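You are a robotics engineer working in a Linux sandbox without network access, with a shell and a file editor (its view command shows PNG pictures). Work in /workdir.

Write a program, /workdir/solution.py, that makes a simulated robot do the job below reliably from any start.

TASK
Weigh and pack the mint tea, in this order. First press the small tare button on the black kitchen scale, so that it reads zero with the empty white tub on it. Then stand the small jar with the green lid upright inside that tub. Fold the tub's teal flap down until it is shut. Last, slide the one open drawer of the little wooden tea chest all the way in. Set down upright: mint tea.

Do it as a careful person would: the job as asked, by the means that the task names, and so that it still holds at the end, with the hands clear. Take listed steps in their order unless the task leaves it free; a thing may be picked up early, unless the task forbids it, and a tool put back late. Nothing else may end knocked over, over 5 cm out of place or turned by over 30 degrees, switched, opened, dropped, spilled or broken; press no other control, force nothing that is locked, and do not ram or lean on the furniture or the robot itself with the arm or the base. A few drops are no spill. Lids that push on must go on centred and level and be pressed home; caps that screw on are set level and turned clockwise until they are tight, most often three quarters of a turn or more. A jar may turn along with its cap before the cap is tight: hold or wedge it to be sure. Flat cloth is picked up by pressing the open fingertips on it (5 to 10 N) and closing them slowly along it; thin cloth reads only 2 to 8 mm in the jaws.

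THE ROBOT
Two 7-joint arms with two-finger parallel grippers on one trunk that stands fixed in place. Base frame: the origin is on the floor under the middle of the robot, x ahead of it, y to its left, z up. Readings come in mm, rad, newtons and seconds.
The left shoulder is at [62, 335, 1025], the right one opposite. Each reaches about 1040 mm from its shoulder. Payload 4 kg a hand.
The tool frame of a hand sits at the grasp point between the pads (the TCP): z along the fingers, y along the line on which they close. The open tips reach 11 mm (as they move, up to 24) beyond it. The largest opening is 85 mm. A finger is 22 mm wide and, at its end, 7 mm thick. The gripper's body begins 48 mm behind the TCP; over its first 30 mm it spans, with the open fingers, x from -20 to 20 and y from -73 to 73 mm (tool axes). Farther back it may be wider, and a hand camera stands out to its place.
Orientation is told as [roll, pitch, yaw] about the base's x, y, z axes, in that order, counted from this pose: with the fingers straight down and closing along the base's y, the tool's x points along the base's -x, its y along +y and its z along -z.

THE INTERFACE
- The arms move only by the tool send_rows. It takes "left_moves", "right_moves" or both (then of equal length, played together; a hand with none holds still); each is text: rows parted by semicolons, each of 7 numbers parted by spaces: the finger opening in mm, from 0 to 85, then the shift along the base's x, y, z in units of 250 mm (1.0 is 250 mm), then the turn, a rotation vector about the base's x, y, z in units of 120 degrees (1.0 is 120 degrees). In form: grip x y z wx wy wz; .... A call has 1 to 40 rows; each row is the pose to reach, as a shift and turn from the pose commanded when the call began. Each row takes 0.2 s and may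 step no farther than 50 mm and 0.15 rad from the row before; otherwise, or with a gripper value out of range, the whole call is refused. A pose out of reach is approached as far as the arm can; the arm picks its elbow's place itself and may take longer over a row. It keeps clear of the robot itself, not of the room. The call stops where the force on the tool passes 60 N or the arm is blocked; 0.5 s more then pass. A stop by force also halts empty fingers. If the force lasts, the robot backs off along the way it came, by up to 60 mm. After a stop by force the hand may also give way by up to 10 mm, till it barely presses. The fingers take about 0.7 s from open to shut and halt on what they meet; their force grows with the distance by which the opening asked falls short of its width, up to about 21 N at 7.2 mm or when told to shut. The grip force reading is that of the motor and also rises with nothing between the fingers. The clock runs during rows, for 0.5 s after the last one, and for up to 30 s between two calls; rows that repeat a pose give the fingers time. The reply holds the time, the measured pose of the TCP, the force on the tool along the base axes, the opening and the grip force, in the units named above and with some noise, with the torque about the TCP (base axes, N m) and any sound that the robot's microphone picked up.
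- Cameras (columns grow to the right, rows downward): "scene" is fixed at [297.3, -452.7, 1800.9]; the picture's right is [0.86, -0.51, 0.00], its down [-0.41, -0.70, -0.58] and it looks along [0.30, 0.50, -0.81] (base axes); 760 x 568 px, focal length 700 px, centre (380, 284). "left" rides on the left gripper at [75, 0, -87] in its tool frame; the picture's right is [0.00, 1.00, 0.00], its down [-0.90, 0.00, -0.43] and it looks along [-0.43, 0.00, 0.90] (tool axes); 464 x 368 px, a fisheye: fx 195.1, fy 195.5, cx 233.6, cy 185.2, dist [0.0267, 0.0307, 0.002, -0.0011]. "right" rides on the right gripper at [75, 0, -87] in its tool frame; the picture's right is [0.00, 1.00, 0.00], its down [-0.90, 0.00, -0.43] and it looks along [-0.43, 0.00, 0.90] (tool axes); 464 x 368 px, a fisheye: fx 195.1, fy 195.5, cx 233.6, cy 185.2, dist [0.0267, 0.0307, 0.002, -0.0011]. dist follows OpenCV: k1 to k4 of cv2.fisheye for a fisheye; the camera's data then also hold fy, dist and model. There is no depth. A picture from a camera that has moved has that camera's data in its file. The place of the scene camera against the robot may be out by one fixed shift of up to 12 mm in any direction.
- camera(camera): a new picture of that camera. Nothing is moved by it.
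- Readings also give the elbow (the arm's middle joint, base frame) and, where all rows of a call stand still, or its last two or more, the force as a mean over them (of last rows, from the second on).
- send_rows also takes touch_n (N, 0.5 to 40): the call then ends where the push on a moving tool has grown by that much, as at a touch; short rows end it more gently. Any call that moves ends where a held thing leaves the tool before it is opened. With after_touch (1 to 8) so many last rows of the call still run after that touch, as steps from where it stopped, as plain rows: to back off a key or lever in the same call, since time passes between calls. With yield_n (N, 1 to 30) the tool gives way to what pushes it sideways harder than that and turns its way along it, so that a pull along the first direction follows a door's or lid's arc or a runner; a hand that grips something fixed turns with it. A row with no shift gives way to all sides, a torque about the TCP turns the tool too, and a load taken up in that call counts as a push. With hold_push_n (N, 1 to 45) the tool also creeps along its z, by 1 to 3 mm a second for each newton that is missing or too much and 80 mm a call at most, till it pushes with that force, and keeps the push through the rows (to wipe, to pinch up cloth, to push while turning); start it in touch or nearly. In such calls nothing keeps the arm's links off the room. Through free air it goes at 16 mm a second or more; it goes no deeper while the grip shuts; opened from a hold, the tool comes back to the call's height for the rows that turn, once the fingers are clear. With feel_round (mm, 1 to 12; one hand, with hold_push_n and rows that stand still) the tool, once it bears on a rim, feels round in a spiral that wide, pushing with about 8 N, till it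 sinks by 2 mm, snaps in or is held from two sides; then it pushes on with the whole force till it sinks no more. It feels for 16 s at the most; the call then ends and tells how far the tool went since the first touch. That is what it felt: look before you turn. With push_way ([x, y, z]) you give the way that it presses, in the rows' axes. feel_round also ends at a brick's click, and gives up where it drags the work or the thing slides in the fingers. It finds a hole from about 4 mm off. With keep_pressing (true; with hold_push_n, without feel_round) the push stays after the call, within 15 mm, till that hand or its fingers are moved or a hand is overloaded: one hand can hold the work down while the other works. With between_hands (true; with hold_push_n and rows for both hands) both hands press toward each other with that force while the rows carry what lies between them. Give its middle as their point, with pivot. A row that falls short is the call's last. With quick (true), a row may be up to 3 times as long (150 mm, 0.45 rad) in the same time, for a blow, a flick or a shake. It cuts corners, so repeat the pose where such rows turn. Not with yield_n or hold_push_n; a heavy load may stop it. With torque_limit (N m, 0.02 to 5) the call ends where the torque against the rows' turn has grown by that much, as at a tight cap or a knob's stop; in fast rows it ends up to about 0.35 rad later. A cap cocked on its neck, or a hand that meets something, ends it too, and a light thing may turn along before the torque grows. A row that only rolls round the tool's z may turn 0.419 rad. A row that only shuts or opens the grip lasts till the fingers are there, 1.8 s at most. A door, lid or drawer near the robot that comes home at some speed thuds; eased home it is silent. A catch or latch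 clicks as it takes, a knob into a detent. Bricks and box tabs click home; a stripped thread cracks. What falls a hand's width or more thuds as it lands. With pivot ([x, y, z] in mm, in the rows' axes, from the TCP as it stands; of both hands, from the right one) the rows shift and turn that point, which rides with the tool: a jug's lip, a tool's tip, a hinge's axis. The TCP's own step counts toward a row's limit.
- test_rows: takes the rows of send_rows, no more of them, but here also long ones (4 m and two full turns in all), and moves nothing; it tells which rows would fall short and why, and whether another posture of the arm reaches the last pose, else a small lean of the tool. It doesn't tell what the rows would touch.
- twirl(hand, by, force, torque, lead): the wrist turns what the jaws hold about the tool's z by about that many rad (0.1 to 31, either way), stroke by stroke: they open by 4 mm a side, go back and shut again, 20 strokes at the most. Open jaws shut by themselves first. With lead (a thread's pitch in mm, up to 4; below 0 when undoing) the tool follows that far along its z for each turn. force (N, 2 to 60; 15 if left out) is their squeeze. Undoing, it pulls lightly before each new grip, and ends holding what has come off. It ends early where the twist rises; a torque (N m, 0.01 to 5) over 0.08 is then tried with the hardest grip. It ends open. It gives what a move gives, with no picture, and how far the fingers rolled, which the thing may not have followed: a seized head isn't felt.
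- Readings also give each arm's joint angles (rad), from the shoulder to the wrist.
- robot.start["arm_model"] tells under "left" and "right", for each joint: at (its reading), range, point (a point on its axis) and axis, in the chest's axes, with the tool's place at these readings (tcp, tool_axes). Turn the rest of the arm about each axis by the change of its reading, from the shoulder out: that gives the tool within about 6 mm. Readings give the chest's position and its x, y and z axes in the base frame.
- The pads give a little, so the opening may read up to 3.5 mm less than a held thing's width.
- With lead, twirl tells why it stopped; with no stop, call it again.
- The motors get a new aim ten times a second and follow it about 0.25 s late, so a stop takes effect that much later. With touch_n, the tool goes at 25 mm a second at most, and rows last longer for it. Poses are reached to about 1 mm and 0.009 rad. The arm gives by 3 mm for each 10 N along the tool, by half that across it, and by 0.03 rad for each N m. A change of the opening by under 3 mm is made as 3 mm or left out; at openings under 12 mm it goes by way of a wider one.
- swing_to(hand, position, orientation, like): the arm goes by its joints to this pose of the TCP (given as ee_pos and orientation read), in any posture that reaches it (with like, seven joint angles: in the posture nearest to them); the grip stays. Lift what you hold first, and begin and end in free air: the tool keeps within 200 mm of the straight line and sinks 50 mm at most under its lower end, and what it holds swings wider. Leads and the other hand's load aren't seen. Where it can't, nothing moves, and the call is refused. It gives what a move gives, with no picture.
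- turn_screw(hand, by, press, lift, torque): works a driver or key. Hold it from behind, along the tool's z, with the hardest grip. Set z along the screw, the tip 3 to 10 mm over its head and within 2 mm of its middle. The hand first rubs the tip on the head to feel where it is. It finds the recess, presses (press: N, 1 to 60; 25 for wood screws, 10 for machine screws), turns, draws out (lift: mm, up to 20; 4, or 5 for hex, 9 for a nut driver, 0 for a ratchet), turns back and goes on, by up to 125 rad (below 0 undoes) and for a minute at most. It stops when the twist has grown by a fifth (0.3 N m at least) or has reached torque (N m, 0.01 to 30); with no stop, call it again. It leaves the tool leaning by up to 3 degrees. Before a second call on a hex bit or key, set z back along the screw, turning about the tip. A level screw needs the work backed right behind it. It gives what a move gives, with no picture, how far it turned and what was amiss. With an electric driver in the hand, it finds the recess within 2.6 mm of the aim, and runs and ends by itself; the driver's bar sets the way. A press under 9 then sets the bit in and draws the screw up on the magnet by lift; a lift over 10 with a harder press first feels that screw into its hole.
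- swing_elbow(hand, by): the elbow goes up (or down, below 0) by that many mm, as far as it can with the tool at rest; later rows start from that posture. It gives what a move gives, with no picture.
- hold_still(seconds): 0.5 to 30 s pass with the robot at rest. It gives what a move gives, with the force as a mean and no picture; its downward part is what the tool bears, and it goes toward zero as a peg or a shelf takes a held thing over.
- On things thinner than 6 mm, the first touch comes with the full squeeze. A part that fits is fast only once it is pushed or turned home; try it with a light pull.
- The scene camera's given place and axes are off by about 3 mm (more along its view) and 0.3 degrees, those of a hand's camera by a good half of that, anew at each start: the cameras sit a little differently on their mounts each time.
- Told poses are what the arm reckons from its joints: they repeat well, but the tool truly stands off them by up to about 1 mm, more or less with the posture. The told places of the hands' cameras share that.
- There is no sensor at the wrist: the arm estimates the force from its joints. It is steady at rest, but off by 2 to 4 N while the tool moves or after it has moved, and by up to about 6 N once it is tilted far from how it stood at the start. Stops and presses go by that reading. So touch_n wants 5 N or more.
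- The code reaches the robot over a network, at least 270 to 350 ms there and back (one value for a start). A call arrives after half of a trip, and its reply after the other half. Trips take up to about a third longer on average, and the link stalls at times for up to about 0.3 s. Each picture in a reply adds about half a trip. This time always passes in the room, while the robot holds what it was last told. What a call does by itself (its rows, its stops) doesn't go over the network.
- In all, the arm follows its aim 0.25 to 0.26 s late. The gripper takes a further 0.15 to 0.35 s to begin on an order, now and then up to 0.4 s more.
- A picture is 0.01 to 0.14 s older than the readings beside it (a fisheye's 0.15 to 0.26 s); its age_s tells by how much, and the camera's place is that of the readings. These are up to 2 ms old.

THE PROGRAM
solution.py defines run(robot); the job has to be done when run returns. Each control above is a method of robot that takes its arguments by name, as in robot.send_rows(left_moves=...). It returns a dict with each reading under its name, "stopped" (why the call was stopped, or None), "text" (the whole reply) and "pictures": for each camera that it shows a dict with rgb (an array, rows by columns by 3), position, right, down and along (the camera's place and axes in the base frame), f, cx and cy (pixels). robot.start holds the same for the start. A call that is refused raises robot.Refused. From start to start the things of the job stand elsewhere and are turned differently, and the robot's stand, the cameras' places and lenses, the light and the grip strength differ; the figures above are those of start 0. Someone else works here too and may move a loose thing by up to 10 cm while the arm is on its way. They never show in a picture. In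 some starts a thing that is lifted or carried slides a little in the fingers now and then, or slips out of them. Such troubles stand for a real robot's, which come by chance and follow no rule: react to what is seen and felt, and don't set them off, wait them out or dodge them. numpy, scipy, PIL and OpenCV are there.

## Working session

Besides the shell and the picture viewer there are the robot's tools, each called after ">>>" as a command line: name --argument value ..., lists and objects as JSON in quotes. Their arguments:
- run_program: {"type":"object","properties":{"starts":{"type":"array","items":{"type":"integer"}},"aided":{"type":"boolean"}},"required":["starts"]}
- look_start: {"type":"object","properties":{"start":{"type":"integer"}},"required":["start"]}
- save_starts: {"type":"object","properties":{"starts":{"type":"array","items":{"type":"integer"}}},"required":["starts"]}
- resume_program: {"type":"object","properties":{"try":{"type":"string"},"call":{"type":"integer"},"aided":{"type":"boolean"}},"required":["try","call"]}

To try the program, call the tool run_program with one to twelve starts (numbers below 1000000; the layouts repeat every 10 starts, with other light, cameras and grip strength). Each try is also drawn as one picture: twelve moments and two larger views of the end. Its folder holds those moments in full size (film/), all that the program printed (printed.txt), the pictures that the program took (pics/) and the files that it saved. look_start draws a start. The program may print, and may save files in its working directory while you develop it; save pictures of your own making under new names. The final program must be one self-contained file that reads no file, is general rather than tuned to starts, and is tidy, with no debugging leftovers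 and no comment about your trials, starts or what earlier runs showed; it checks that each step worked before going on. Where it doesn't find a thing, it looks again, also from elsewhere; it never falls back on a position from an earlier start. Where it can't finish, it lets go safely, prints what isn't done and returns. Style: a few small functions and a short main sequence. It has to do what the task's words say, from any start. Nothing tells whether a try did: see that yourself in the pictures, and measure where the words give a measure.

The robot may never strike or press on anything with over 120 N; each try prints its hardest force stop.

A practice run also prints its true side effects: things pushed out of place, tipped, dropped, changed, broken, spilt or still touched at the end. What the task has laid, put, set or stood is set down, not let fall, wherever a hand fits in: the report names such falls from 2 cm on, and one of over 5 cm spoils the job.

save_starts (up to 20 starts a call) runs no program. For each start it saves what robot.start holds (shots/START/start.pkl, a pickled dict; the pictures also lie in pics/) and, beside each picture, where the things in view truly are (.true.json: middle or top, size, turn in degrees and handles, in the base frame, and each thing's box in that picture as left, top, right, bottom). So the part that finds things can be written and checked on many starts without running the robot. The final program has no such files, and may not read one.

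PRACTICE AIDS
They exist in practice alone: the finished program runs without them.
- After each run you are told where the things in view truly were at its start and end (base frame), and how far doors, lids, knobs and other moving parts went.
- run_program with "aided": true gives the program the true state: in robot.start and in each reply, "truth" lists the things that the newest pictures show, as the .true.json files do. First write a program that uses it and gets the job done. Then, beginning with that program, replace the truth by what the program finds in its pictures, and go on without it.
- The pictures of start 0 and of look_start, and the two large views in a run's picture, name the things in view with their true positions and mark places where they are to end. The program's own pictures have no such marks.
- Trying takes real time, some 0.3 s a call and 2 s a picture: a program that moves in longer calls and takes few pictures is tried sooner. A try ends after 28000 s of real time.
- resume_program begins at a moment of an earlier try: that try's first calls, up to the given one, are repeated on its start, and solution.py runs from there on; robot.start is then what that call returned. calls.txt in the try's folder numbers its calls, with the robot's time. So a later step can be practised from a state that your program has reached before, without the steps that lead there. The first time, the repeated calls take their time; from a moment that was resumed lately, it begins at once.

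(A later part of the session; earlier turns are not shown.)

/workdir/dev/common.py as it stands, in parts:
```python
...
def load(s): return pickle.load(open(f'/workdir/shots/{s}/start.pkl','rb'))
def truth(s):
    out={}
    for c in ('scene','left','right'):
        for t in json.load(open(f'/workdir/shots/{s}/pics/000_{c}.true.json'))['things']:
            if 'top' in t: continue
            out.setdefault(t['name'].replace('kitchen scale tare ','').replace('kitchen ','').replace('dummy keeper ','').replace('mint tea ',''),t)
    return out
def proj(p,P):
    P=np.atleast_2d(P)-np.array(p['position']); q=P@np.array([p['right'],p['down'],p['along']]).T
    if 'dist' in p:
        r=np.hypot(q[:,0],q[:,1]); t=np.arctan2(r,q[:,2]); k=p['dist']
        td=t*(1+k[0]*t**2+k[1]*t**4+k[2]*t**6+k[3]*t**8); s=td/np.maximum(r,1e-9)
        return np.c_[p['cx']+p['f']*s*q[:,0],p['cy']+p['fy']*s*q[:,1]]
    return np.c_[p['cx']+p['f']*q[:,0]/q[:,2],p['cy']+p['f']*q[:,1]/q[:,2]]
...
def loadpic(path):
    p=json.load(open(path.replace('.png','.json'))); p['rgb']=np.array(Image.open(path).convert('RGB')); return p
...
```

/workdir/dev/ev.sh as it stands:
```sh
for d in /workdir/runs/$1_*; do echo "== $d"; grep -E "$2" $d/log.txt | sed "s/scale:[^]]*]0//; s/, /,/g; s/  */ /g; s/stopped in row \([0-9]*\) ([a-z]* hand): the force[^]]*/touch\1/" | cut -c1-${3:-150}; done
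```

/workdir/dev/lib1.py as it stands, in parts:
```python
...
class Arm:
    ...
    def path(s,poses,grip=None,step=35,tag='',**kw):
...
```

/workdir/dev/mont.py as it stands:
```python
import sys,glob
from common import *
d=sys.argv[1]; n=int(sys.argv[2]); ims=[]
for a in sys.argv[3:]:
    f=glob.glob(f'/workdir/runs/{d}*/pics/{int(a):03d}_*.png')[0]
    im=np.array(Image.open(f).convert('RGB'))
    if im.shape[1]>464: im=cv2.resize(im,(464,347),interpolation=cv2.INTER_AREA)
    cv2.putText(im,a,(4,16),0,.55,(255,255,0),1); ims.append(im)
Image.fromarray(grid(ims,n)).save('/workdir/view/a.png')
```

>>> run_program --starts '[1,2,4,5,6,7,8,9]' --aided true

```text
start 1: the program ran to its end; ended at 105 s after 46 calls; force stops 1, the hardest at 60 N; side effects: none; picture: runs/004_start1/film.png
truly, at the start (base frame, mm): kitchen scale tare button middle [594.0, -127.0, 959.0], slid to -0.0 (shut 0.0, open 2.0); mint tea jar middle [766.0, 144.0, 966.0], turned 147.0 degrees; dummy keeper tub top [698.0, -72.0, 961.0], turned 0.0 degrees; dummy keeper lid middle [698.0, -14.0, 1071.0], turned to 105.0 degrees (shut 0.0, open 105.0); mint tea drawer middle [846.0, 50.0, 972.0], slid to 115.0 (shut 0.0, open 115.0)
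truly, at the end (base frame, mm): kitchen scale tare button middle [594.0, -127.0, 959.0], slid to -0.0 (shut 0.0, open 2.0); dummy keeper lid middle [700.0, -77.0, 1021.0], turned to -0.0 degrees (shut 0.0, open 105.0); mint tea drawer middle [961.0, 50.0, 972.0], slid to 0.0 (shut 0.0, open 115.0); mango baby food middle [716.0, 316.0, 995.0], turned -18.0 degrees; baby jar carousel middle [740.0, 390.0, 969.0], turned to -0.0 degrees (shut 0.0, open 360.0); plum baby food middle [803.0, 436.0, 995.0], turned 126.0 degrees; parsnip baby food middle [803.0, 344.0, 995.0], turned 54.0 degrees
truly, parts that move: kitchen scale tare button slides from 0 (shut) to 2 (open) mm: -0 at the start, -0 to 0.9 on the way, -0 at the end; dummy keeper lid turns from 0 (shut) to 105 (open) degrees: 105 at the start, -0 to 105 on the way, -0 at the end; mint tea drawer slides from 0 (shut) to 115 (open) mm: 115 at the start, -0 to 115 on the way, 0 at the end; baby jar carousel turns from 0 (shut) to 360 (open) degrees: -0 at the start, -0 to -0 on the way, -0 at the end; berry tea drawer slides from 0 (shut) to 115 (open) mm: 0 at the start, 0 to 0 on the way, 0 at the end; fennel tea drawer slides from 0 (shut) to 115 (open) mm: 0 at the start, 0 to 0 on the way, 0 at the end; camomile tea drawer slides from 0 (shut) to 115 (open) mm: 0 at the start, 0 to 0 on the way, 0 at the end; rooibos tea drawer slides from 0 (shut) to 115 (open) mm: 0 at the start, 0 to 0 on the way, 0 at the end

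start 2: the program ran to its end; ended at 107 s after 46 calls; force stops 0; side effects: none; picture: runs/004_start2/film.png
truly, at the start (base frame, mm): kitchen scale tare button middle [644.0, -9.0, 959.0], slid to -0.0 (shut 0.0, open 2.0); mint tea jar middle [571.0, 374.0, 966.0], turned 58.0 degrees; dummy keeper lid middle [748.0, 104.0, 1071.0], turned to 105.0 degrees (shut 0.0, open 105.0); mint tea drawer middle [896.0, 150.0, 972.0], slid to 115.0 (shut 0.0, open 115.0)
truly, at the end (base frame, mm): kitchen scale tare button middle [644.0, -9.0, 959.0], slid to -0.0 (shut 0.0, open 2.0); dummy keeper lid middle [748.0, 15.0, 1021.0], turned to -0.0 degrees (shut 0.0, open 105.0); mint tea drawer middle [1011.0, 150.0, 972.0], slid to 0.0 (shut 0.0, open 115.0); mango baby food middle [766.0, 416.0, 995.0], turned -18.0 degrees; baby jar carousel middle [790.0, 490.0, 969.0], turned to -0.0 degrees (shut 0.0, open 360.0)
truly, parts that move: kitchen scale tare button slides from 0 (shut) to 2 (open) mm: -0 at the start, -0 to 1.5 on the way, -0 at the end; dummy keeper lid turns from 0 (shut) to 105 (open) degrees: 105 at the start, -0 to 105 on the way, -0 at the end; mint tea drawer slides from 0 (shut) to 115 (open) mm: 115 at the start, -0 to 115 on the way, 0 at the end; baby jar carousel turns from 0 (shut) to 360 (open) degrees: -0 at the start, -0 to -0 on the way, -0 at the end; berry tea drawer slides from 0 (shut) to 115 (open) mm: 0 at the start, 0 to 0 on the way, 0 at the end; fennel tea drawer slides from 0 (shut) to 115 (open) mm: 0 at the start, 0 to 0 on the way, 0 at the end; camomile tea drawer slides from 0 (shut) to 115 (open) mm: 0 at the start, 0 to 0 on the way, -0 at the end; vegetable top drawer slides from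 0 (shut) to 420 (open) mm: 0 at the start, 0 to 0 on the way, 0 at the end

start 4: the program ran to its end; ended at 100 s after 46 calls; force stops 0; side effects: none; picture: runs/004_start4/film.png
truly, at the start (base frame, mm): kitchen scale tare button middle [594.0, -225.0, 959.0], slid to -0.0 (shut 0.0, open 2.0); mint tea jar middle [767.0, 48.0, 966.0], turned 138.0 degrees; dummy keeper tub top [698.0, -170.0, 961.0], turned 0.0 degrees; dummy keeper lid middle [698.0, -112.0, 1071.0], turned to 105.0 degrees (shut 0.0, open 105.0); mint tea drawer middle [846.0, 100.0, 972.0], slid to 115.0 (shut 0.0, open 115.0)
truly, at the end (base frame, mm): kitchen scale tare button middle [594.0, -225.0, 959.0], slid to -0.0 (shut 0.0, open 2.0); mint tea jar middle [698.0, -173.0, 988.0], turned -169.0 degrees; dummy keeper tub top [698.0, -170.0, 961.0], turned 0.0 degrees; dummy keeper lid middle [698.0, -176.0, 1021.0], turned to -0.0 degrees (shut 0.0, open 105.0); mint tea drawer middle [961.0, 100.0, 972.0], slid to 0.0 (shut 0.0, open 115.0); mango baby food middle [716.0, 366.0, 995.0], turned -18.0 degrees; baby jar carousel middle [740.0, 440.0, 969.0], turned to -0.0 degrees (shut 0.0, open 360.0); dummy keeper tub middle [698.0, -170.0, 988.0], turned 0.0 degrees; kitchen scale middle [680.0, -170.0, 949.0], turned -90.0 degrees; parsnip baby food middle [803.0, 394.0, 995.0], turned 54.0 degrees; plum baby food middle [803.0, 486.0, 995.0], turned 126.0 degrees
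truly, parts that move: kitchen scale tare button slides from 0 (shut) to 2 (open) mm: -0 at the start, -0 to 0.2 on the way, -0 at the end; dummy keeper lid turns from 0 (shut) to 105 (open) degrees: 105 at the start, -0 to 105 on the way, -0 at the end; mint tea drawer slides from 0 (shut) to 115 (open) mm: 115 at the start, -0 to 115 on the way, 0 at the end; baby jar carousel turns from 0 (shut) to 360 (open) degrees: -0 at the start, -0 to -0 on the way, -0 at the end; berry tea drawer slides from 0 (shut) to 115 (open) mm: 0 at the start, 0 to 0 on the way, 0 at the end; alarm battery flap turns from 0 (shut) to 150 (open) degrees: 0 at the start, 0 to 0 on the way, 0 at the end; camomile tea drawer slides from 0 (shut) to 115 (open) mm: 0 at the start, 0 to 0 on the way, 0 at the end; fennel tea drawer slides from 0 (shut) to 115 (open) mm: 0 at the start, 0 to 0 on the way, 0 at the end

start 5: the program ran to its end; ended at 102 s after 46 calls; force stops 0; side effects: none; picture: runs/004_start5/film.png
truly, at the start (base frame, mm): kitchen scale tare button middle [627.0, -185.0, 959.0], slid to -0.0 (shut 0.0, open 2.0); mint tea jar middle [544.0, -51.0, 966.0], turned -158.0 degrees; dummy keeper tub top [731.0, -130.0, 961.0], turned 0.0 degrees; dummy keeper lid middle [731.0, -72.0, 1071.0], turned to 105.0 degrees (shut 0.0, open 105.0); mint tea drawer middle [846.0, 100.0, 972.0], slid to 115.0 (shut 0.0, open 115.0)
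truly, at the end (base frame, mm): kitchen scale tare button middle [627.0, -185.0, 959.0], slid to -0.0 (shut 0.0, open 2.0); mint tea jar middle [730.0, -129.0, 988.0], turned 161.0 degrees; dummy keeper tub top [731.0, -130.0, 961.0], turned 0.0 degrees; dummy keeper lid middle [731.0, -136.0, 1021.0], turned to -0.0 degrees (shut 0.0, open 105.0); mint tea drawer middle [961.0, 100.0, 972.0], slid to 0.0 (shut 0.0, open 115.0); mango baby food middle [716.0, 366.0, 995.0], turned -18.0 degrees; baby jar carousel middle [740.0, 440.0, 969.0], turned to -0.0 degrees (shut 0.0, open 360.0); parsnip baby food middle [803.0, 394.0, 995.0], turned 54.0 degrees; plum baby food middle [803.0, 486.0, 995.0], turned 126.0 degrees
truly, parts that move: kitchen scale tare button slides from 0 (shut) to 2 (open) mm: -0 at the start, -0 to 2 on the way, -0 at the end; dummy keeper lid turns from 0 (shut) to 105 (open) degrees: 105 at the start, -0 to 105 on the way, -0 at the end; mint tea drawer slides from 0 (shut) to 115 (open) mm: 115 at the start, -0 to 115 on the way, 0 at the end; baby jar carousel turns from 0 (shut) to 360 (open) degrees: -0 at the start, -0 to -0 on the way, -0 at the end; berry tea drawer slides from 0 (shut) to 115 (open) mm: 0 at the start, 0 to 0 on the way, 0 at the end; camomile tea drawer slides from 0 (shut) to 115 (open) mm: 0 at the start, 0 to 0 on the way, 0 at the end; alarm battery flap turns from 0 (shut) to 150 (open) degrees: 0 at the start, 0 to 0 on the way, 0 at the end; fennel tea drawer slides from 0 (shut) to 115 (open) mm: 0 at the start, 0 to 0 on the way, 0 at the end

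start 6: the program ran to its end; ended at 104 s after 45 calls; force stops 0; side effects: none; picture: runs/004_start6/film.png
truly, at the start (base frame, mm): kitchen scale tare button middle [697.0, -235.0, 959.0], slid to -0.0 (shut 0.0, open 2.0); mint tea jar middle [566.0, 130.0, 966.0], turned 97.0 degrees; dummy keeper lid middle [801.0, -122.0, 1071.0], turned to 105.0 degrees (shut 0.0, open 105.0); mint tea drawer middle [846.0, 50.0, 972.0], slid to 115.0 (shut 0.0, open 115.0)
truly, at the end (base frame, mm): kitchen scale tare button middle [697.0, -235.0, 959.0], slid to -0.0 (shut 0.0, open 2.0); mint tea jar middle [802.0, -181.0, 988.0], turned 47.0 degrees; dummy keeper tub top [802.0, -182.0, 961.0], turned 0.0 degrees; dummy keeper lid middle [802.0, -188.0, 1021.0], turned to -0.0 degrees (shut 0.0, open 105.0); mint tea drawer middle [961.0, 50.0, 972.0], slid to 0.0 (shut 0.0, open 115.0); mango baby food middle [716.0, 316.0, 995.0], turned -18.0 degrees; baby jar carousel middle [740.0, 390.0, 969.0], turned to -0.0 degrees (shut 0.0, open 360.0); plum baby food middle [803.0, 436.0, 995.0], turned 126.0 degrees; parsnip baby food middle [803.0, 344.0, 995.0], turned 54.0 degrees
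truly, parts that move: kitchen scale tare button slides from 0 (shut) to 2 (open) mm: -0 at the start, -0 to 1.4 on the way, -0 at the end; dummy keeper lid turns from 0 (shut) to 105 (open) degrees: 105 at the start, -0 to 105 on the way, -0 at the end; mint tea drawer slides from 0 (shut) to 115 (open) mm: 115 at the start, -0 to 115 on the way, 0 at the end; baby jar carousel turns from 0 (shut) to 360 (open) degrees: -0 at the start, -0 to -0 on the way, -0 at the end; berry tea drawer slides from 0 (shut) to 115 (open) mm: 0 at the start, 0 to 0 on the way, 0 at the end; alarm battery flap turns from 0 (shut) to 150 (open) degrees: 0 at the start, 0 to 0 on the way, 0 at the end; camomile tea drawer slides from 0 (shut) to 115 (open) mm: 0 at the start, 0 to 0 on the way, 0 at the end; alarm test button slides from 0 (shut) to 3 (open) mm: -0 at the start, -0 to -0 on the way, -0 at the end

start 7: the program ran to its end; ended at 102 s after 46 calls; force stops 0; side effects: none; picture: runs/004_start7/film.png
truly, at the start (base frame, mm): kitchen scale tare button middle [511.0, -185.0, 959.0], slid to -0.0 (shut 0.0, open 2.0); mint tea jar middle [714.0, 127.0, 966.0], turned -178.0 degrees; dummy keeper tub top [615.0, -130.0, 961.0], turned 0.0 degrees; dummy keeper lid middle [615.0, -72.0, 1071.0], turned to 105.0 degrees (shut 0.0, open 105.0); mint tea drawer middle [846.0, 100.0, 972.0], slid to 115.0 (shut 0.0, open 115.0); dummy keeper tub middle [615.0, -130.0, 988.0], turned 0.0 degrees; kitchen scale middle [597.0, -130.0, 949.0], turned -90.0 degrees
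truly, at the end (base frame, mm): kitchen scale tare button middle [511.0, -185.0, 959.0], slid to -0.0 (shut 0.0, open 2.0); dummy keeper lid middle [615.0, -136.0, 1021.0], turned to -0.0 degrees (shut 0.0, open 105.0); mint tea drawer middle [961.0, 100.0, 972.0], slid to 0.0 (shut 0.0, open 115.0); mango baby food middle [716.0, 366.0, 995.0], turned -18.0 degrees; dummy keeper tub middle [615.0, -130.0, 988.0], turned 0.0 degrees; kitchen scale middle [597.0, -130.0, 949.0], turned -90.0 degrees; baby jar carousel middle [740.0, 440.0, 969.0], turned to -0.0 degrees (shut 0.0, open 360.0); parsnip baby food middle [803.0, 394.0, 995.0], turned 54.0 degrees; plum baby food middle [803.0, 486.0, 995.0], turned 126.0 degrees
truly, parts that move: kitchen scale tare button slides from 0 (shut) to 2 (open) mm: -0 at the start, -0 to 2 on the way, -0 at the end; dummy keeper lid turns from 0 (shut) to 105 (open) degrees: 105 at the start, -0 to 105 on the way, -0 at the end; mint tea drawer slides from 0 (shut) to 115 (open) mm: 115 at the start, -0 to 115 on the way, 0 at the end; baby jar carousel turns from 0 (shut) to 360 (open) degrees: -0 at the start, -0 to -0 on the way, -0 at the end; fennel tea drawer slides from 0 (shut) to 115 (open) mm: 0 at the start, 0 to 0 on the way, 0 at the end; berry tea drawer slides from 0 (shut) to 115 (open) mm: 0 at the start, 0 to 0 on the way, 0 at the end; rooibos tea drawer slides from 0 (shut) to 115 (open) mm: 0 at the start, 0 to 0 on the way, 0 at the end; breakfast tea drawer slides from 0 (shut) to 115 (open) mm: 0 at the start, 0 to 0 on the way, 0 at the end

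start 8: the program ran to its end; ended at 101 s after 45 calls; force stops 0; side effects: none; picture: runs/004_start8/film.png
truly, at the start (base frame, mm): kitchen scale tare button middle [512.0, -185.0, 959.0], slid to -0.0 (shut 0.0, open 2.0); mint tea jar middle [521.0, 224.0, 966.0], turned -102.0 degrees; dummy keeper lid middle [616.0, -72.0, 1071.0], turned to 105.0 degrees (shut 0.0, open 105.0); mint tea drawer middle [846.0, 100.0, 972.0], slid to 115.0 (shut 0.0, open 115.0); dummy keeper tub middle [616.0, -130.0, 988.0], turned 0.0 degrees; kitchen scale middle [598.0, -130.0, 949.0], turned -90.0 degrees
truly, at the end (base frame, mm): kitchen scale tare button middle [512.0, -185.0, 959.0], slid to -0.0 (shut 0.0, open 2.0); dummy keeper tub top [617.0, -128.0, 961.0], turned 0.0 degrees; dummy keeper lid middle [617.0, -134.0, 1021.0], turned to -0.0 degrees (shut 0.0, open 105.0); mint tea drawer middle [961.0, 100.0, 972.0], slid to 0.0 (shut 0.0, open 115.0); mango baby food middle [716.0, 366.0, 995.0], turned -18.0 degrees; dummy keeper tub middle [617.0, -128.0, 988.0], turned 0.0 degrees; kitchen scale middle [598.0, -130.0, 949.0], turned -90.0 degrees; baby jar carousel middle [740.0, 440.0, 969.0], turned to -0.0 degrees (shut 0.0, open 360.0); parsnip baby food middle [803.0, 394.0, 995.0], turned 54.0 degrees; plum baby food middle [803.0, 486.0, 995.0], turned 126.0 degrees
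truly, parts that move: kitchen scale tare button slides from 0 (shut) to 2 (open) mm: -0 at the start, -0 to 1.3 on the way, -0 at the end; dummy keeper lid turns from 0 (shut) to 105 (open) degrees: 105 at the start, -0 to 105 on the way, -0 at the end; mint tea drawer slides from 0 (shut) to 115 (open) mm: 115 at the start, -0 to 115 on the way, 0 at the end; baby jar carousel turns from 0 (shut) to 360 (open) degrees: -0 at the start, -0 to -0 on the way, -0 at the end; vegetable top drawer slides from 0 (shut) to 420 (open) mm: 0 at the start, 0 to 0 on the way, 0 at the end; rooibos tea drawer slides from 0 (shut) to 115 (open) mm: 0 at the start, 0 to 0 on the way, 0 at the end; breakfast tea drawer slides from 0 (shut) to 115 (open) mm: 0 at the start, 0 to 0 on the way, 0 at the end; berry tea drawer slides from 0 (shut) to 115 (open) mm: 0 at the start, 0 to 0 on the way, 0 at the end

start 9: the program ran to its end; ended at 103 s after 46 calls; force stops 0; side effects: none; picture: runs/004_start9/film.png
truly, at the start (base frame, mm): kitchen scale tare button middle [644.0, -162.0, 959.0], slid to -0.0 (shut 0.0, open 2.0); mint tea jar middle [561.0, 119.0, 966.0], turned 89.0 degrees; dummy keeper tub top [748.0, -107.0, 961.0], turned 0.0 degrees; dummy keeper lid middle [748.0, -49.0, 1071.0], turned to 105.0 degrees (shut 0.0, open 105.0); mint tea drawer middle [896.0, 50.0, 972.0], slid to 115.0 (shut 0.0, open 115.0)
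truly, at the end (base frame, mm): kitchen scale tare button middle [644.0, -162.0, 959.0], slid to -0.0 (shut 0.0, open 2.0); mint tea jar middle [748.0, -108.0, 988.0], turned 49.0 degrees; dummy keeper tub top [749.0, -108.0, 961.0], turned 0.0 degrees; dummy keeper lid middle [749.0, -114.0, 1021.0], turned to -0.0 degrees (shut 0.0, open 105.0); mint tea drawer middle [1011.0, 50.0, 972.0], slid to 0.0 (shut 0.0, open 115.0); mango baby food middle [766.0, 316.0, 995.0], turned -18.0 degrees; baby jar carousel middle [790.0, 390.0, 969.0], turned to -0.0 degrees (shut 0.0, open 360.0)
truly, parts that move: kitchen scale tare button slides from 0 (shut) to 2 (open) mm: -0 at the start, -0 to 1.3 on the way, -0 at the end; dummy keeper lid turns from 0 (shut) to 105 (open) degrees: 105 at the start, -0 to 105 on the way, -0 at the end; mint tea drawer slides from 0 (shut) to 115 (open) mm: 115 at the start, -0 to 115 on the way, 0 at the end; berry tea drawer slides from 0 (shut) to 115 (open) mm: 0 at the start, 0 to 0 on the way, 0 at the end; camomile tea drawer slides from 0 (shut) to 115 (open) mm: 0 at the start, 0 to 0 on the way, 0 at the end; fennel tea drawer slides from 0 (shut) to 115 (open) mm: 0 at the start, 0 to 0 on the way, 0 at the end; alarm battery flap turns from 0 (shut) to 150 (open) degrees: 0 at the start, 0 to 0 on the way, 0 at the end; vegetable top drawer slides from 0 (shut) to 420 (open) mm: 0 at the start, 0 to 0 on the way, 0 at the end
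```

```bash
cd /workdir; sh dev/ev.sh 004 "plan|SLIP|MOVED|LIES|^carry|^place|flap press.*click|^drawer|blocked|short" 140
```

```text
== /workdir/runs/004_start1
plan 40 20 -13.5 90 0.8
carry r t 46.7 [ 698. -71.8 1088.6] err [ 0. 0.2 -0.4] 0.3 F [-0.1 0.2 -2. ] gap 47.5 
place r t 52.4 [ 698.8 -72. 1015.2] err [0.8 0. 7.2] 0.1 F [-0.8 -1.1 -0.7] gap 47.2 ['touch11]
flap press 15 r t 75.0 [ 687.8 -108.9 1049.3] err [1. 1. 7.] 0.9 F [-0.3 0.8 0.8] gap 0.0 ['heard: click','stops so far: 1,the hardest at 60
drawer l t 93.8 [851.3 56.8 978.7] err [-0.1 0.5 0. ] 0.2 F [-5.3 1. 0.8] gap 0.0 ['stops so far: 1,the hardest at 60 N']
drawer l t 97.5 [862.8 56.8 978.8] err [-6.6 0.5 0.1] 0.2 F [-4.2 2.9 0.5] gap 0.0 ['stops so far: 1,the hardest at 60 N','touch14]
== /workdir/runs/004_start2
plan 45 50 1.9 80 -3.9
carry r t 49.4 [ 735.2 38.7 1089.8] err [ 0.3 -0. 0.8] 0.2 F [-0.7 0.7 1. ] gap 47.1 
place r t 55.3 [ 748.2 46. 1014.8] err [0.2 0. 6.8] 0.4 F [-0.5 0.5 0.3] gap 47.1 ['touch10]
flap press 15 r t 77.1 [ 732.8 7.7 1048.5] err [0.2 0.5 8.2] 0.7 F [-3.9 -2.6 14.2] gap 0.0 ['heard: click']
drawer l t 95.9 [900.9 156.5 979. ] err [-0.5 0.2 0.3] 0.5 F [-4.4 -1.1 2.9] gap 0.0 
drawer l t 99.8 [913.3 156.2 979.2] err [-6.1 -0.1 0.5] 0.1 F [-3.5 -0.2 2.3] gap 0.0 ['touch15]
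== /workdir/runs/004_start4
plan 35 40 -2.2 90 1.9
carry r t 46.4 [ 698.9 -170.1 1088.4] err [ 0.9 -0.1 -0.6] 0.2 F [ 1. 1.4 -2. ] gap 47.1 
place r t 51.6 [ 698.1 -169.9 1014.8] err [0.1 0.1 6.8] 0.1 F [0.2 0.2 0.3] gap 47.1 ['touch10]
flap press 15 r t 73.3 [ 690.2 -207. 1049.4] err [0.2 0.3 6.9] 0.4 F [-0.8 -0.1 14.8] gap 0.0 ['heard: click']
drawer l t 90.4 [850.6 105.6 979.7] err [-0.8 -0.7 1. ] 0.3 F [-4.8 0.1 3.8] gap 0.0 
drawer l t 94.0 [862.4 105.8 979.3] err [-7. -0.5 0.6] 0.6 F [-2.6 -2.9 4. ] gap 0.0 ['touch14]
== /workdir/runs/004_start5
plan 30 120 2.0 80 1.2
carry r t 46.4 [ 716.7 -133.9 1089.3] err [0. 0.5 0.3] 0.3 F [-0.6 1.2 -1.1] gap 47.1 
place r t 52.1 [ 730.8 -129.8 1015.2] err [-0.2 0.2 7.2] 0.1 F [-2.4 1.6 1.4] gap 47.1 ['touch10]
flap press 15 r t 74.0 [ 720.1 -167.3 1049.5] err [0.3 0.4 6.9] 0.6 F [-3.7 0.4 15.5] gap 0.0 ['heard: click']
drawer l t 91.8 [849.8 106.5 977.3] err [-1.6 0.2 -1.4] 0.3 F [-3.8 2.3 -1.3] gap 0.0 
drawer l t 95.6 [862.8 106.1 978. ] err [-6.6 -0.2 -0.7] 0.2 F [-2.8 -0.6 -1.2] gap 0.0 ['heard: thud','touch15]
== /workdir/runs/004_start6
plan 30 100 2.0 50 -2.8
carry r t 48.5 [ 791. -181.3 1089. ] err [-0.2 0.7 0. ] 0.2 F [ 2. -0.4 -2.1] gap 47.5 
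place r t 54.5 [ 801.6 -180.2 1014.6] err [ 0.6 -0.2 6.6] 0.1 F [1.2 0.1 1.4] gap 47.5 ['touch11]
flap press 10 r t 73.4 [ 787.8 -218.3 1049.3] err [-0.3 -0.3 4.5] 0.3 F [1.5 2.9 7.2] gap 0.0 ['heard: click']
drawer l t 93.1 [849.2 55.4 978.4] err [-2.2 -0.9 -0.3] 0.2 F [-7.2 0.4 3.9] gap 0.0 
drawer l t 97.0 [862.5 56.3 978.5] err [-6.9 -0. -0.2] 0.3 F [-5.7 -1.9 2.6] gap 0.0 ['heard: thud','touch15]
== /workdir/runs/004_start7
plan 30 30 1.5 100 2.0
carry r t 45.4 [ 614.8 -129.6 1088.7] err [-0.2 0.4 -0.3] 0.3 F [ 0.3 -0.3 -0.2] gap 48.0 
place r t 50.7 [ 615.4 -129.8 1016.3] err [0.4 0.2 8.3] 0.6 F [ 0.2 -1.4 0.5] gap 48.0 ['touch10]
flap press 15 r t 73.0 [ 607.6 -166.8 1049.8] err [0.6 0.4 7.1] 0.5 F [-3.9 -1.7 19.4] gap 0.0 ['heard: click']
drawer l t 91.2 [850.6 106.6 978.3] err [-0.8 0.3 -0.4] 0.5 F [-2.9 -1.5 -4.5] gap 0.0 
drawer l t 94.9 [863.2 106.9 978.5] err [-6.2 0.6 -0.2] 0.3 F [-2.7 1.1 -3.7] gap 0.0 ['heard: thud','touch14]
== /workdir/runs/004_start8
plan 25 90 2.0 90 2.0
carry r t 46.1 [ 615.5 -129.1 1087.9] err [-0.5 0.9 -1.1] 0.2 F [-2. -1.4 -1. ] gap 46.8 
place r t 51.6 [ 616.2 -130.4 1015.3] err [ 0.2 -0.4 7.3] 0.1 F [-0.2 0.3 1.5] gap 46.8 ['touch11]
flap press 10 r t 72.2 [ 608.5 -166.8 1051. ] err [0.6 0.7 5.6] 0.4 F [-2.1 -0.1 -0.3] gap 0.0 ['heard: click','touch6]
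drawer l t 91.0 [850.9 105.8 978. ] err [-0.5 -0.5 -0.7] 0.1 F [-5.1 -0.7 -0.7] gap 0.0 
drawer l t 94.8 [863.2 106.4 979.4] err [-6.2 0.1 0.7] 0.4 F [-3.8 -0.9 -0.3] gap 0.0 ['heard: thud','touch15]
== /workdir/runs/004_start9
plan 25 100 2.0 60 -0.5
carry r t 47.8 [ 738.4 -110. 1088.3] err [-0.1 0.2 -0.7] 0.2 F [-2.3 0.8 -1.9] gap 46.8 
place r t 53.4 [ 748.3 -106.8 1015.2] err [0.3 0.2 7.2] 0.3 F [-1.5 2.1 -0.3] gap 46.8 ['touch11]
flap press 15 r t 74.2 [ 735.3 -145.4 1049.7] err [0.4 0.1 7.5] 0.6 F [-3.1 1.9 14.2] gap 0.0 ['heard: click']
drawer l t 92.4 [900.5 56.2 978.5] err [-0.9 -0.1 -0.2] 0.2 F [-5.8 -0.2 0.7] gap 0.0 
drawer l t 96.0 [912.6 55.9 979.3] err [-6.8 -0.4 0.6] 0.2 F [-5.4 -0.5 2. ] gap 0.0 ['touch14]
```

```bash
cd /workdir; sed 's/scale:[^]]*]0//; s/, /,/g; s/  */ /g' runs/004_start1/log.txt | grep -B6 -A5 -m1 "stops so far" | cut -c1-260; echo; sed 's/scale:[^]]*]0//; s/, /,/g; s/  */ /g' runs/004_start2/log.txt | grep -A12 "^place" | cut -c1-160; sh dev/ev.sh 004 "^tare" 120
```

```text
 r t 57.4 [ 651.3 -96.7 1185.1] err [-0.4 0.3 0. ] 0.1 F [ 0. 0.3 -2.7] gap 55.6 
 r jar:[699,-72,988]0 lid:[698,-14,1071]105.0 tub:[698,-72,988]0 drawer:[846,50,972]115.0
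 r t 61.9 [ 686.7 18.6 1108. ] err [ 0.3 -0.1 -0.3] 0.3 F [-1.4 -1.1 -0.5] gap 0.0 
flap r t 66.9 [ 686.3 -107.3 1071.5] err [-0.1 -0.3 -0.2] 0.2 F [-1.2 -1.7 -0.6] gap 0.0 
flap press r t 70.5 [ 686.3 -109.9 1053.1] err [-0.1 2.2 15.3] 0.1 F [-1.8 -1.7 1.4] gap 0.0 ['stopped in row 13 (right hand): the force on the tool changed by as much as']
flap press 10 r t 72.5 [ 686.8 -109.9 1052.3] err [0.5 0. 7.2] 0.5 F [-2.6 -1.7 8.3] gap 0.0 
flap press 15 r t 75.0 [ 687.8 -108.9 1049.3] err [1. 1. 7.] 0.9 F [-0.3 0.8 0.8] gap 0.0 ['heard: click','stops so far: 1,the hardest at 60 N','stopped in row 7 (right hand): the force on the tool passed its limit at 60']
 r t 76.4 [ 687.5 -109.1 1148.5] err [-0.3 -0.2 -0.8] 0.2 F [-0.8 -0.8 -0.9] gap 0.0 ['stops so far: 1,the hardest at 60 N']
 r jar:[699,-70,988]0 lid:[700,-77,1021]-0.0 tub:[700,-71,988]0 drawer:[846,50,972]115.0
 r t 80.8 [ 430.9 -330.3 1250.8] err [ 0.9 -0.3 0.8] 0.3 F [-0.3 -0.5 -1. ] gap 85.3 ['stops so far: 1,the hardest at 60 N']
 l t 85.3 [ 699.6 48.9 1071. ] err [-0.4 -1.1 0. ] 0.4 F [-1.7 -0.2 1.5] gap 85.3 ['stops so far: 1,the hardest at 60 N']
 l jar:[699,-70,988]0 lid:[700,-77,1021]-0.0 tub:[700,-71,988]0 drawer:[846,50,972]115.0

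place r t 55.3 [ 748.2 46. 1014.8] err [0.2 0. 6.8] 0.4 F [-0.5 0.5 0.3] gap 47.1 ['stopped in row 10 (right hand): the force on the tool changed by as much as'
 r t 57.1 [ 748.2 46. 1014.7] err [ 0. 0. -0.1] 0.5 F [-0.2 0.4 -0.3] gap 55.3 
 r t 60.8 [ 685.1 6.8 1183.9] err [-0.5 -0.3 -0.8] 0.1 F [ 0.1 -1.2 -1.5] gap 54.7 
 r jar:[748,45,988]0 lid:[748,104,1071]105.0 tub:[748,46,988]0 drawer:[896,150,972]115.0
 r t 64.8 [ 730.5 136.7 1111.8] err [-1.1 1.3 7.3] 0.9 F [-0.3 0.3 4.9] gap 0.0 
flap r t 69.9 [ 732.7 7.8 1061. ] err [ 1.1 -1.9 -6.9] 0.8 F [-0.8 0.5 0.1] gap 0.0 
flap press r t 72.7 [ 732.2 7.2 1051.3] err [ 0.6 2.6 17.3] 0.4 F [-2.4 -0.7 1.7] gap 0.0 ['stopped in row 9 (right hand): the force on the tool changed by as m
flap press 10 r t 74.8 [ 732.6 7.2 1050.3] err [0.4 0. 7. ] 0.3 F [-3.1 -1.3 8.5] gap 0.0 
flap press 15 r t 77.1 [ 732.8 7.7 1048.5] err [0.2 0.5 8.2] 0.7 F [-3.9 -2.6 14.2] gap 0.0 ['heard: click']
 r t 78.5 [ 732. 7.3 1132.2] err [ -0.8 -0.4 -16.3] 1.4 F [ 0.3 -0.5 -3.2] gap 0.0 
 r jar:[747,21,988]0 lid:[748,15,1021]-0.0 tub:[748,21,988]0 drawer:[896,150,972]115.0
 r t 83.0 [ 430.3 -329.3 1250.3] err [0.3 0.7 0.3] 0.3 F [-0.1 -0.5 0.8] gap 85.1 
 l t 87.3 [ 749.3 148.9 1070.6] err [-0.7 -1.1 -0.4] 0.3 F [-2.8 -3. 2.7] gap 85.1 
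== /workdir/runs/004_start1
tare r t 25.6 [ 590. -129.3 985.3] err [ 0.4 -0.7 5. ] 0.2 F [-0.1 -0.5 2.7] gap 0.0 ['heard: click','touch10]
== /workdir/runs/004_start2
tare r t 26.5 [640. -10.8 985.6] err [ 0.4 -0.2 5.3] 0.1 F [-2.2 0. 0.5] gap 0.0 ['heard: click','touch10]
== /workdir/runs/004_start4
tare r t 25.7 [ 589.1 -227. 986.1] err [-0.5 -0.4 5.8] 0.2 F [2.8 2.2 1.4] gap 0.0 ['heard: click','touch10]
== /workdir/runs/004_start5
tare r t 25.0 [ 622.8 -186.8 984.3] err [ 0.2 -0.2 4. ] 0.4 F [-3.4 1.4 6.1] gap 0.0 ['heard: click']
== /workdir/runs/004_start6
tare r t 25.6 [ 692.5 -236.3 984.8] err [-0.1 0.3 4.5] 0.4 F [ 0.7 -0.1 3.5] gap 0.0 ['heard: click','touch10]
== /workdir/runs/004_start7
tare r t 24.0 [ 507. -186.1 984.5] err [0.4 0.5 4.2] 0.2 F [ 0.9 -0.6 5.7] gap 0.0 ['heard: click']
== /workdir/runs/004_start8
tare r t 24.4 [ 507.8 -187. 985. ] err [ 0.2 -0.4 4.7] 0.2 F [-1.1 0.8 2.4] gap 0.0 ['heard: click','touch11]
== /workdir/runs/004_start9
tare r t 26.4 [ 639.9 -163.7 985.7] err [ 0.3 -0.1 5.4] 0.2 F [-0.5 3.6 0.7] gap 0.0 ['heard: click','touch10]
```

View /workdir/runs/004_start1/film.png

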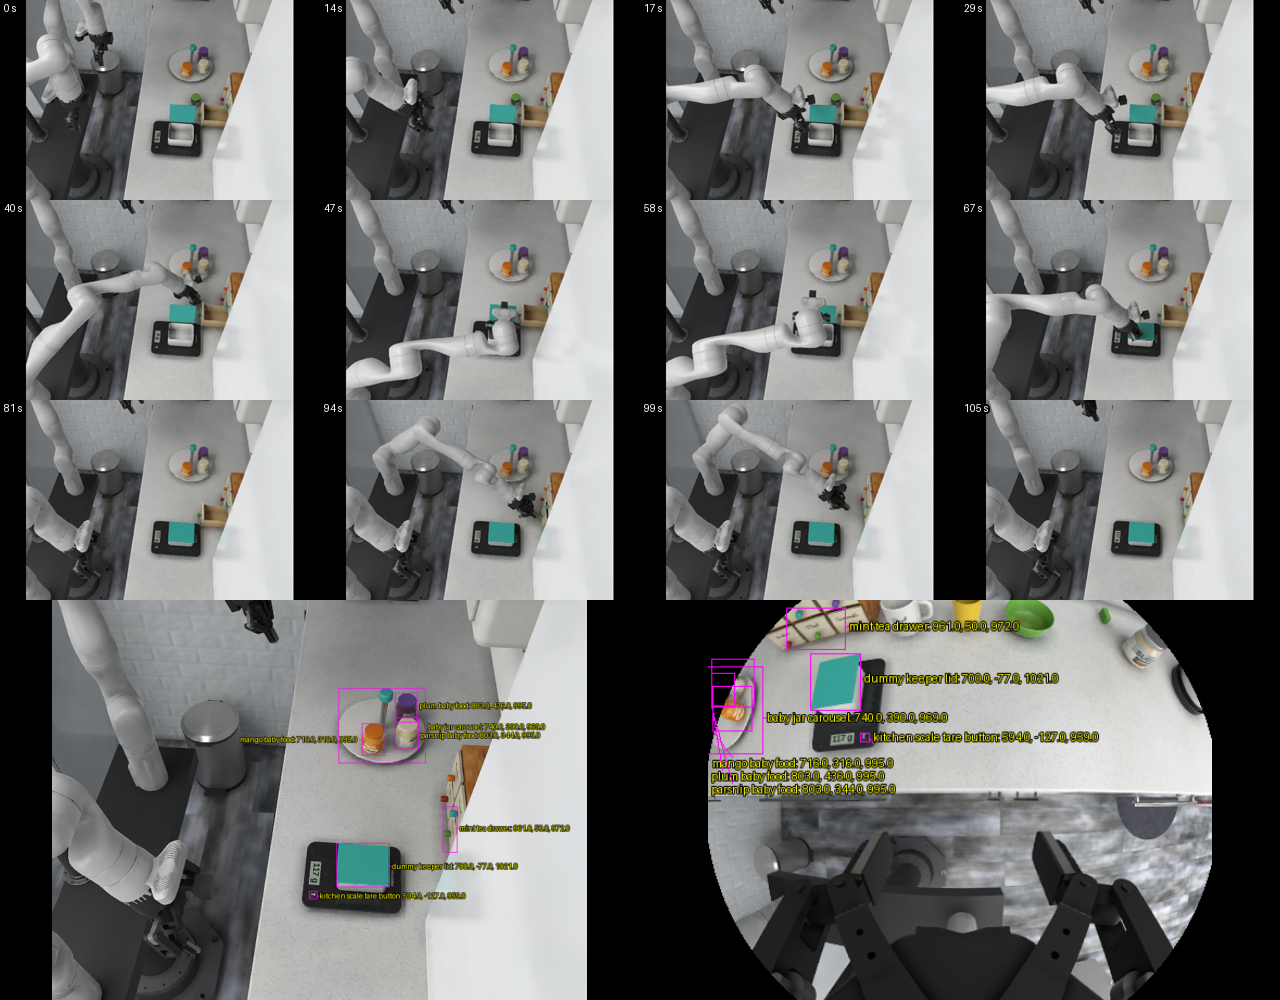

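```bash
cd /workdir/dev; cat >> common.py <<'E'
import glob,os
def short(n): return n.replace('kitchen scale tare ','').replace('kitchen ','').replace('dummy keeper ','').replace('mint tea ','')
def pictruth(path):
    f=path.replace('.png','.true.json')
    return {short(t['name']):t for t in json.load(open(f))['things'] if 'top' not in t} if os.path.exists(f) else {}
E
ls ../runs/004_start2/pics | tr '\n' ' '; python3 mont.py 004_start6 4 $(ls ../runs/004_start6/pics/*.png | grep -v 000_ | sed 's/.*\/\([0-9]*\)_.*/\1/' | head -16)
```

```text
000_left.json 000_left.png 000_right.json 000_right.png 000_scene.json 000_scene.png 007_right.json 007_right.png 009_right.json 009_right.png 010_scene.json 010_scene.png 011_left.json 011_left.png 013_right.json 013_right.png 018_right.json 018_right.png 022_right.json 022_right.png 024_right.json 024_right.png 026_right.json 026_right.png 031_right.json 031_right.png 038_right.json 038_right.png 047_right.json 047_right.png 051_left.json 051_left.png 059_left.json 059_left.png 
```

View /workdir/view/a.png

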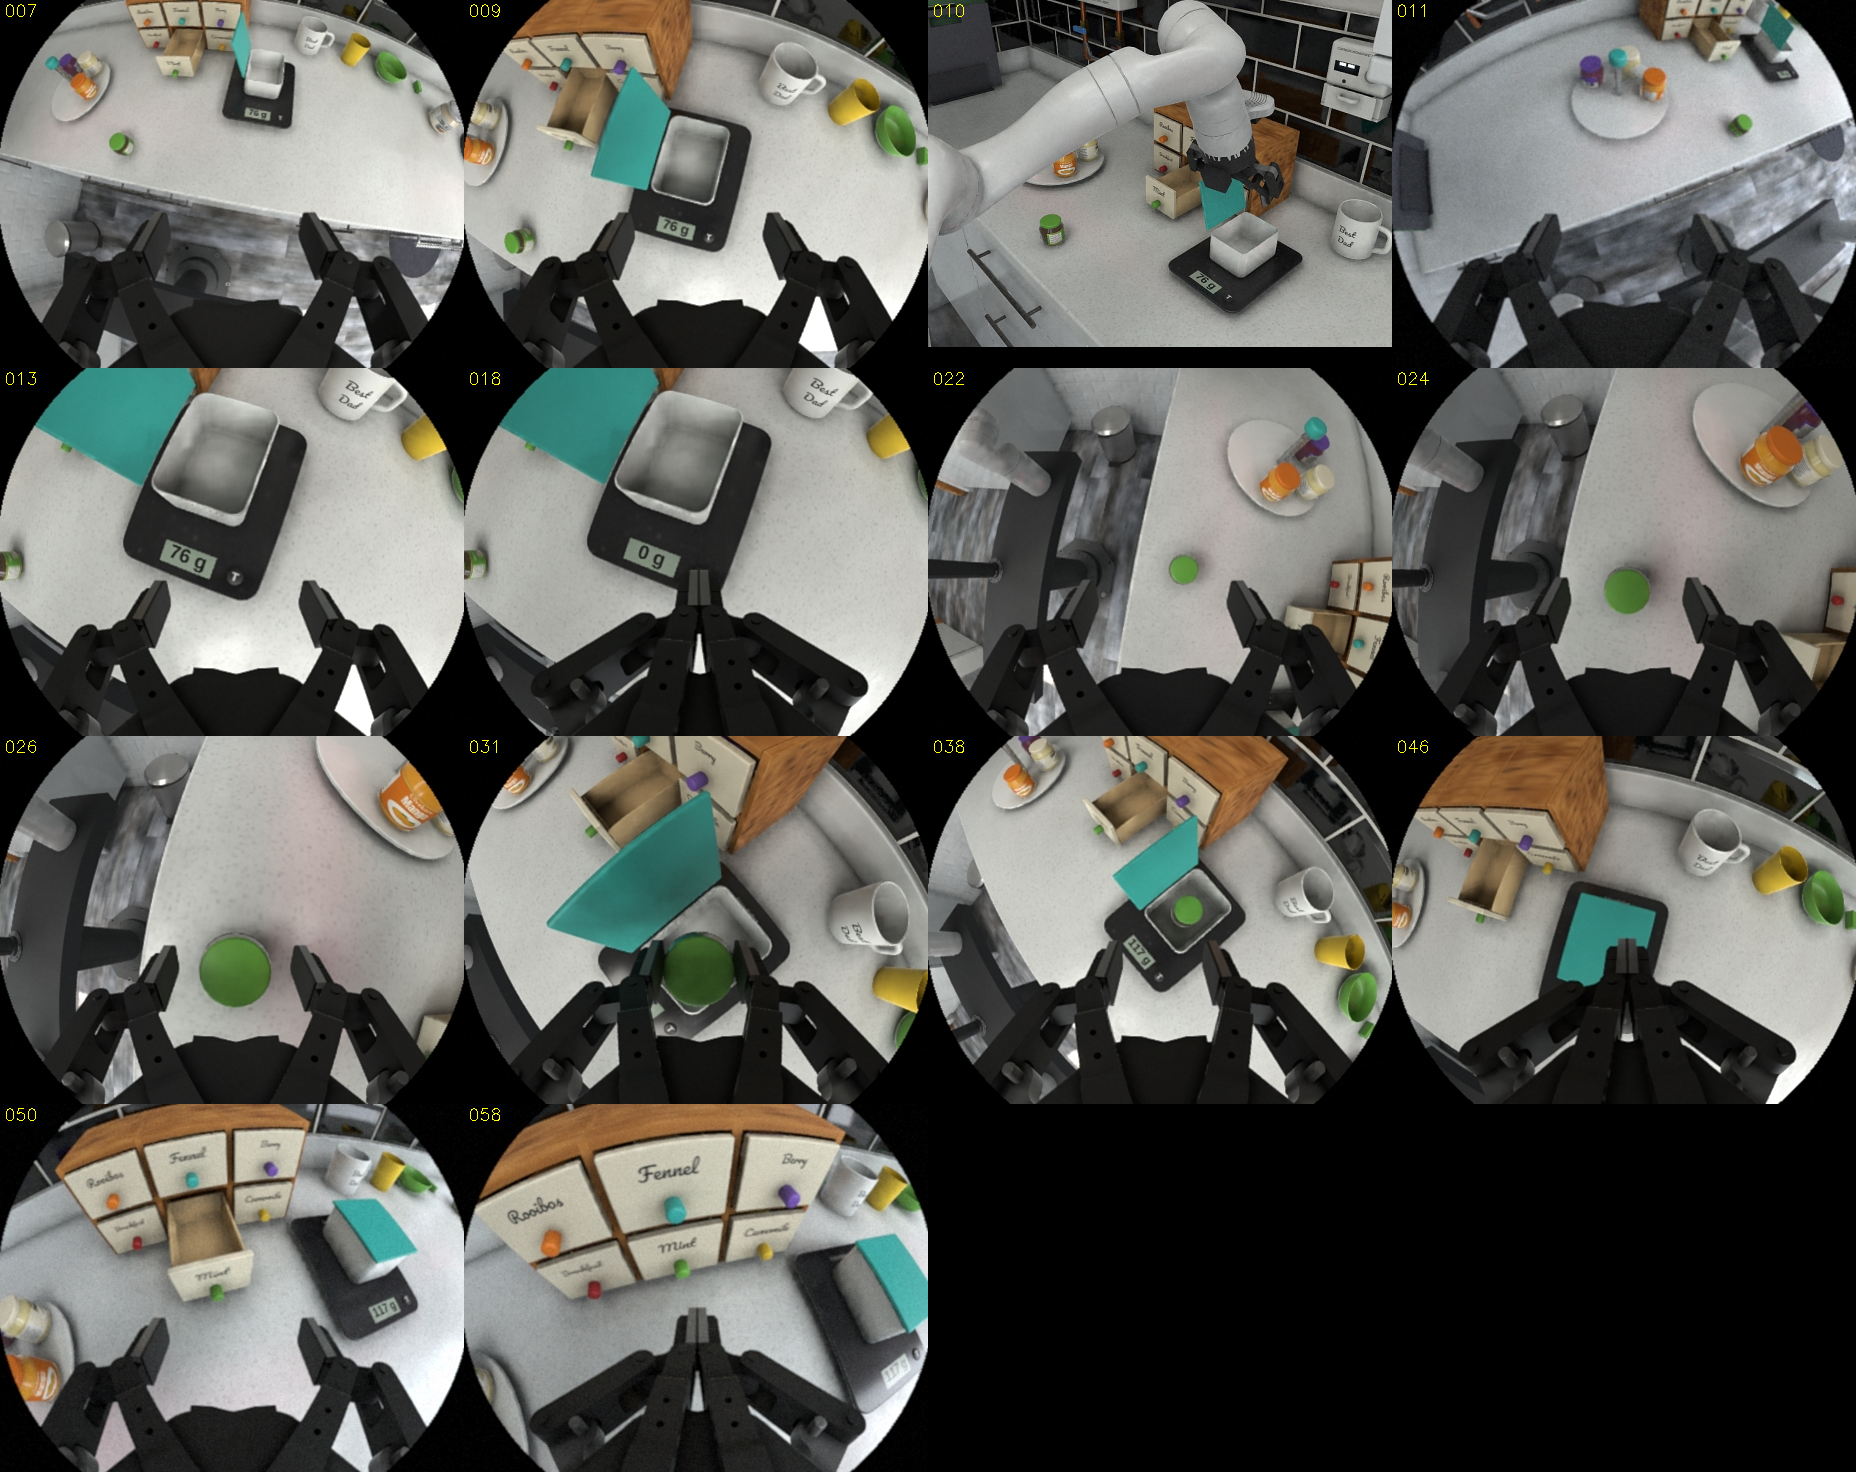

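```bash
cd /workdir/dev; cat >> common.py <<'E'
def layout(s):
    T=truth(s%10); b=np.array(T['button']['handles'][0],float)
    return dict(button=b,tub=b+[104,55,-3],jar=np.array(T['jar']['centre'],float)+[0,0,26],knob=np.array(T['drawer']['handles'][0],float))
def runpics(run):
    for d in sorted(glob.glob(f'/workdir/runs/{run}_start*')):
        yield int(d.split('start')[-1]),sorted(glob.glob(d+'/pics/*.png'))
def balanced(rgb):
    px=rgb.reshape(-1,3)[::7].astype(float); v=px.max(1)
    g=px[(v>np.percentile(v,55))&(v<250)&(np.ptp(px,axis=1)<.3*v)]
    return (rgb*(.7/np.median(g,0))).astype(np.float32)
E
cat > a.py <<'E'
from common import *
import collections
S=collections.defaultdict(list)
def samp(p,name,P):
    u,v=proj(p,P)[0]
    if not(3<u<p['rgb'].shape[1]-3 and 3<v<p['rgb'].shape[0]-3): return
    h=cv2.cvtColor(balanced(p['rgb']),cv2.COLOR_RGB2HSV); u,v=int(round(u)),int(round(v))
    S[name].append(np.median(h[v-1:v+2,u-1:u+2].reshape(-1,3),0))
for s,fs in runpics('004'):
    Y=layout(s); P=[loadpic(f) for f in fs]
    for i in (3,4,6): samp(P[i],'flap',Y['tub']+[0,58,113]); samp(P[i],'jar far',Y['jar'])
    for i in (9,10,11,12): 
        if i<12: samp(P[i],'jar',Y['jar'])
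    samp(P[12],'jar held',Y['tub']+[0,0,130]); samp(P[13],'jar in',Y['tub']+[0,0,55])
    for i in (4,7):
        samp(P[i],'display',Y['button']+[0,55+26,-3]); samp(P[i],'scale',Y['button']+[25,30,-3]); samp(P[i],'T',Y['button']+[2,0,0])
    for i in (-2,-1):
        for n,o in (('red',[115,103,0]),('yellow',[115,-103,0]),('green',[115*(i==-1),0,0]),('tealk',[115,0,83]),('orange',[115,103,83]),('purple',[115,-103,83]),('cream',[127,70,5])): samp(P[i],n,Y['knob']+o)
for s in range(20):
    Y=layout(s); p=load(s)['pictures']['scene']; samp(p,'s flap',Y['tub']+[0,58,113]); samp(p,'s jar',Y['jar']); samp(p,'s wood',Y['knob']+[160,0,145])
np.set_printoptions(precision=2,suppress=True)
for k,v in S.items():
    v=np.array(v); print(f'{k:9}',len(v),*[f'{c}{np.percentile(v[:,i],[0,10,50,90,100])}' for i,c in enumerate('HSV')])
E
python3 a.py
```

```text
flap      24 H[170.32 171.96 175.79 177.41 178.57] S[0.5  0.56 0.59 0.62 0.63] V[0.42 0.42 0.54 0.68 0.74]
jar far   24 H[ 95.07  96.12  97.39  98.29 206.29] S[0.04 0.56 0.59 0.6  0.61] V[0.12 0.49 0.57 0.68 0.72]
jar       24 H[ 97.39  97.54  98.68  99.31 100.22] S[0.53 0.55 0.57 0.58 0.59] V[0.31 0.35 0.53 0.65 0.67]
jar held  8 H[ 92.42  95.32  98.92  99.89 100.93] S[0.54 0.54 0.57 0.59 0.59] V[0.3  0.32 0.42 0.47 0.54]
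jar in    8 H[ 94.64  97.3   99.88 100.72 100.73] S[0.56 0.56 0.57 0.58 0.58] V[0.55 0.58 0.64 0.66 0.66]
display   16 H[112.53 115.25 121.01 127.87 130.94] S[0.07 0.07 0.08 0.09 0.09] V[0.53 0.54 0.57 0.61 0.63]
scale     16 H[112.77 192.71 248.58 280.8  294.41] S[0.02 0.03 0.05 0.08 0.1 ] V[0.12 0.13 0.13 0.14 0.14]
T         16 H[ 97.54 216.5  246.71 286.71 302.89] S[0.01 0.01 0.02 0.03 0.03] V[0.21 0.37 0.57 0.62 0.66]
red       16 H[355.19 355.54 356.92 357.77 358.53] S[0.63 0.63 0.66 0.7  0.72] V[0.49 0.5  0.53 0.57 0.64]
yellow    16 H[46.5  47.11 47.72 48.6  48.93] S[0.64 0.65 0.67 0.71 0.71] V[0.63 0.65 0.74 0.78 0.79]
green     16 H[ 98.54  99.87 101.65 102.61 103.91] S[0.46 0.49 0.5  0.53 0.55] V[0.48 0.49 0.55 0.59 0.63]
tealk     16 H[178.38 179.11 181.23 182.78 183.82] S[0.59 0.6  0.62 0.65 0.66] V[0.56 0.58 0.62 0.66 0.69]
orange    16 H[24.36 24.47 25.68 26.36 26.66] S[0.68 0.69 0.76 0.79 0.8 ] V[0.69 0.7  0.75 0.81 0.84]
purple    16 H[257.66 257.95 259.61 261.15 261.46] S[0.48 0.49 0.5  0.52 0.52] V[0.49 0.56 0.65 0.69 0.73]
cream     16 H[28.01 28.73 32.81 43.08 43.68] S[0.05 0.07 0.11 0.14 0.16] V[0.49 0.5  0.57 0.62 0.65]
s flap    20 H[174.8  175.75 176.52 177.91 178.03] S[0.61 0.62 0.63 0.64 0.65] V[0.52 0.61 0.68 0.73 0.74]
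s jar     20 H[ 94.75  96.61  97.61  99.53 107.45] S[0.5  0.57 0.59 0.6  0.61] V[0.42 0.47 0.54 0.59 0.63]
s wood    20 H[ 24.55  26.76  27.55  28.38 180.  ] S[0.   0.58 0.66 0.68 0.71] V[0.45 0.51 0.58 0.7  0.94]
```

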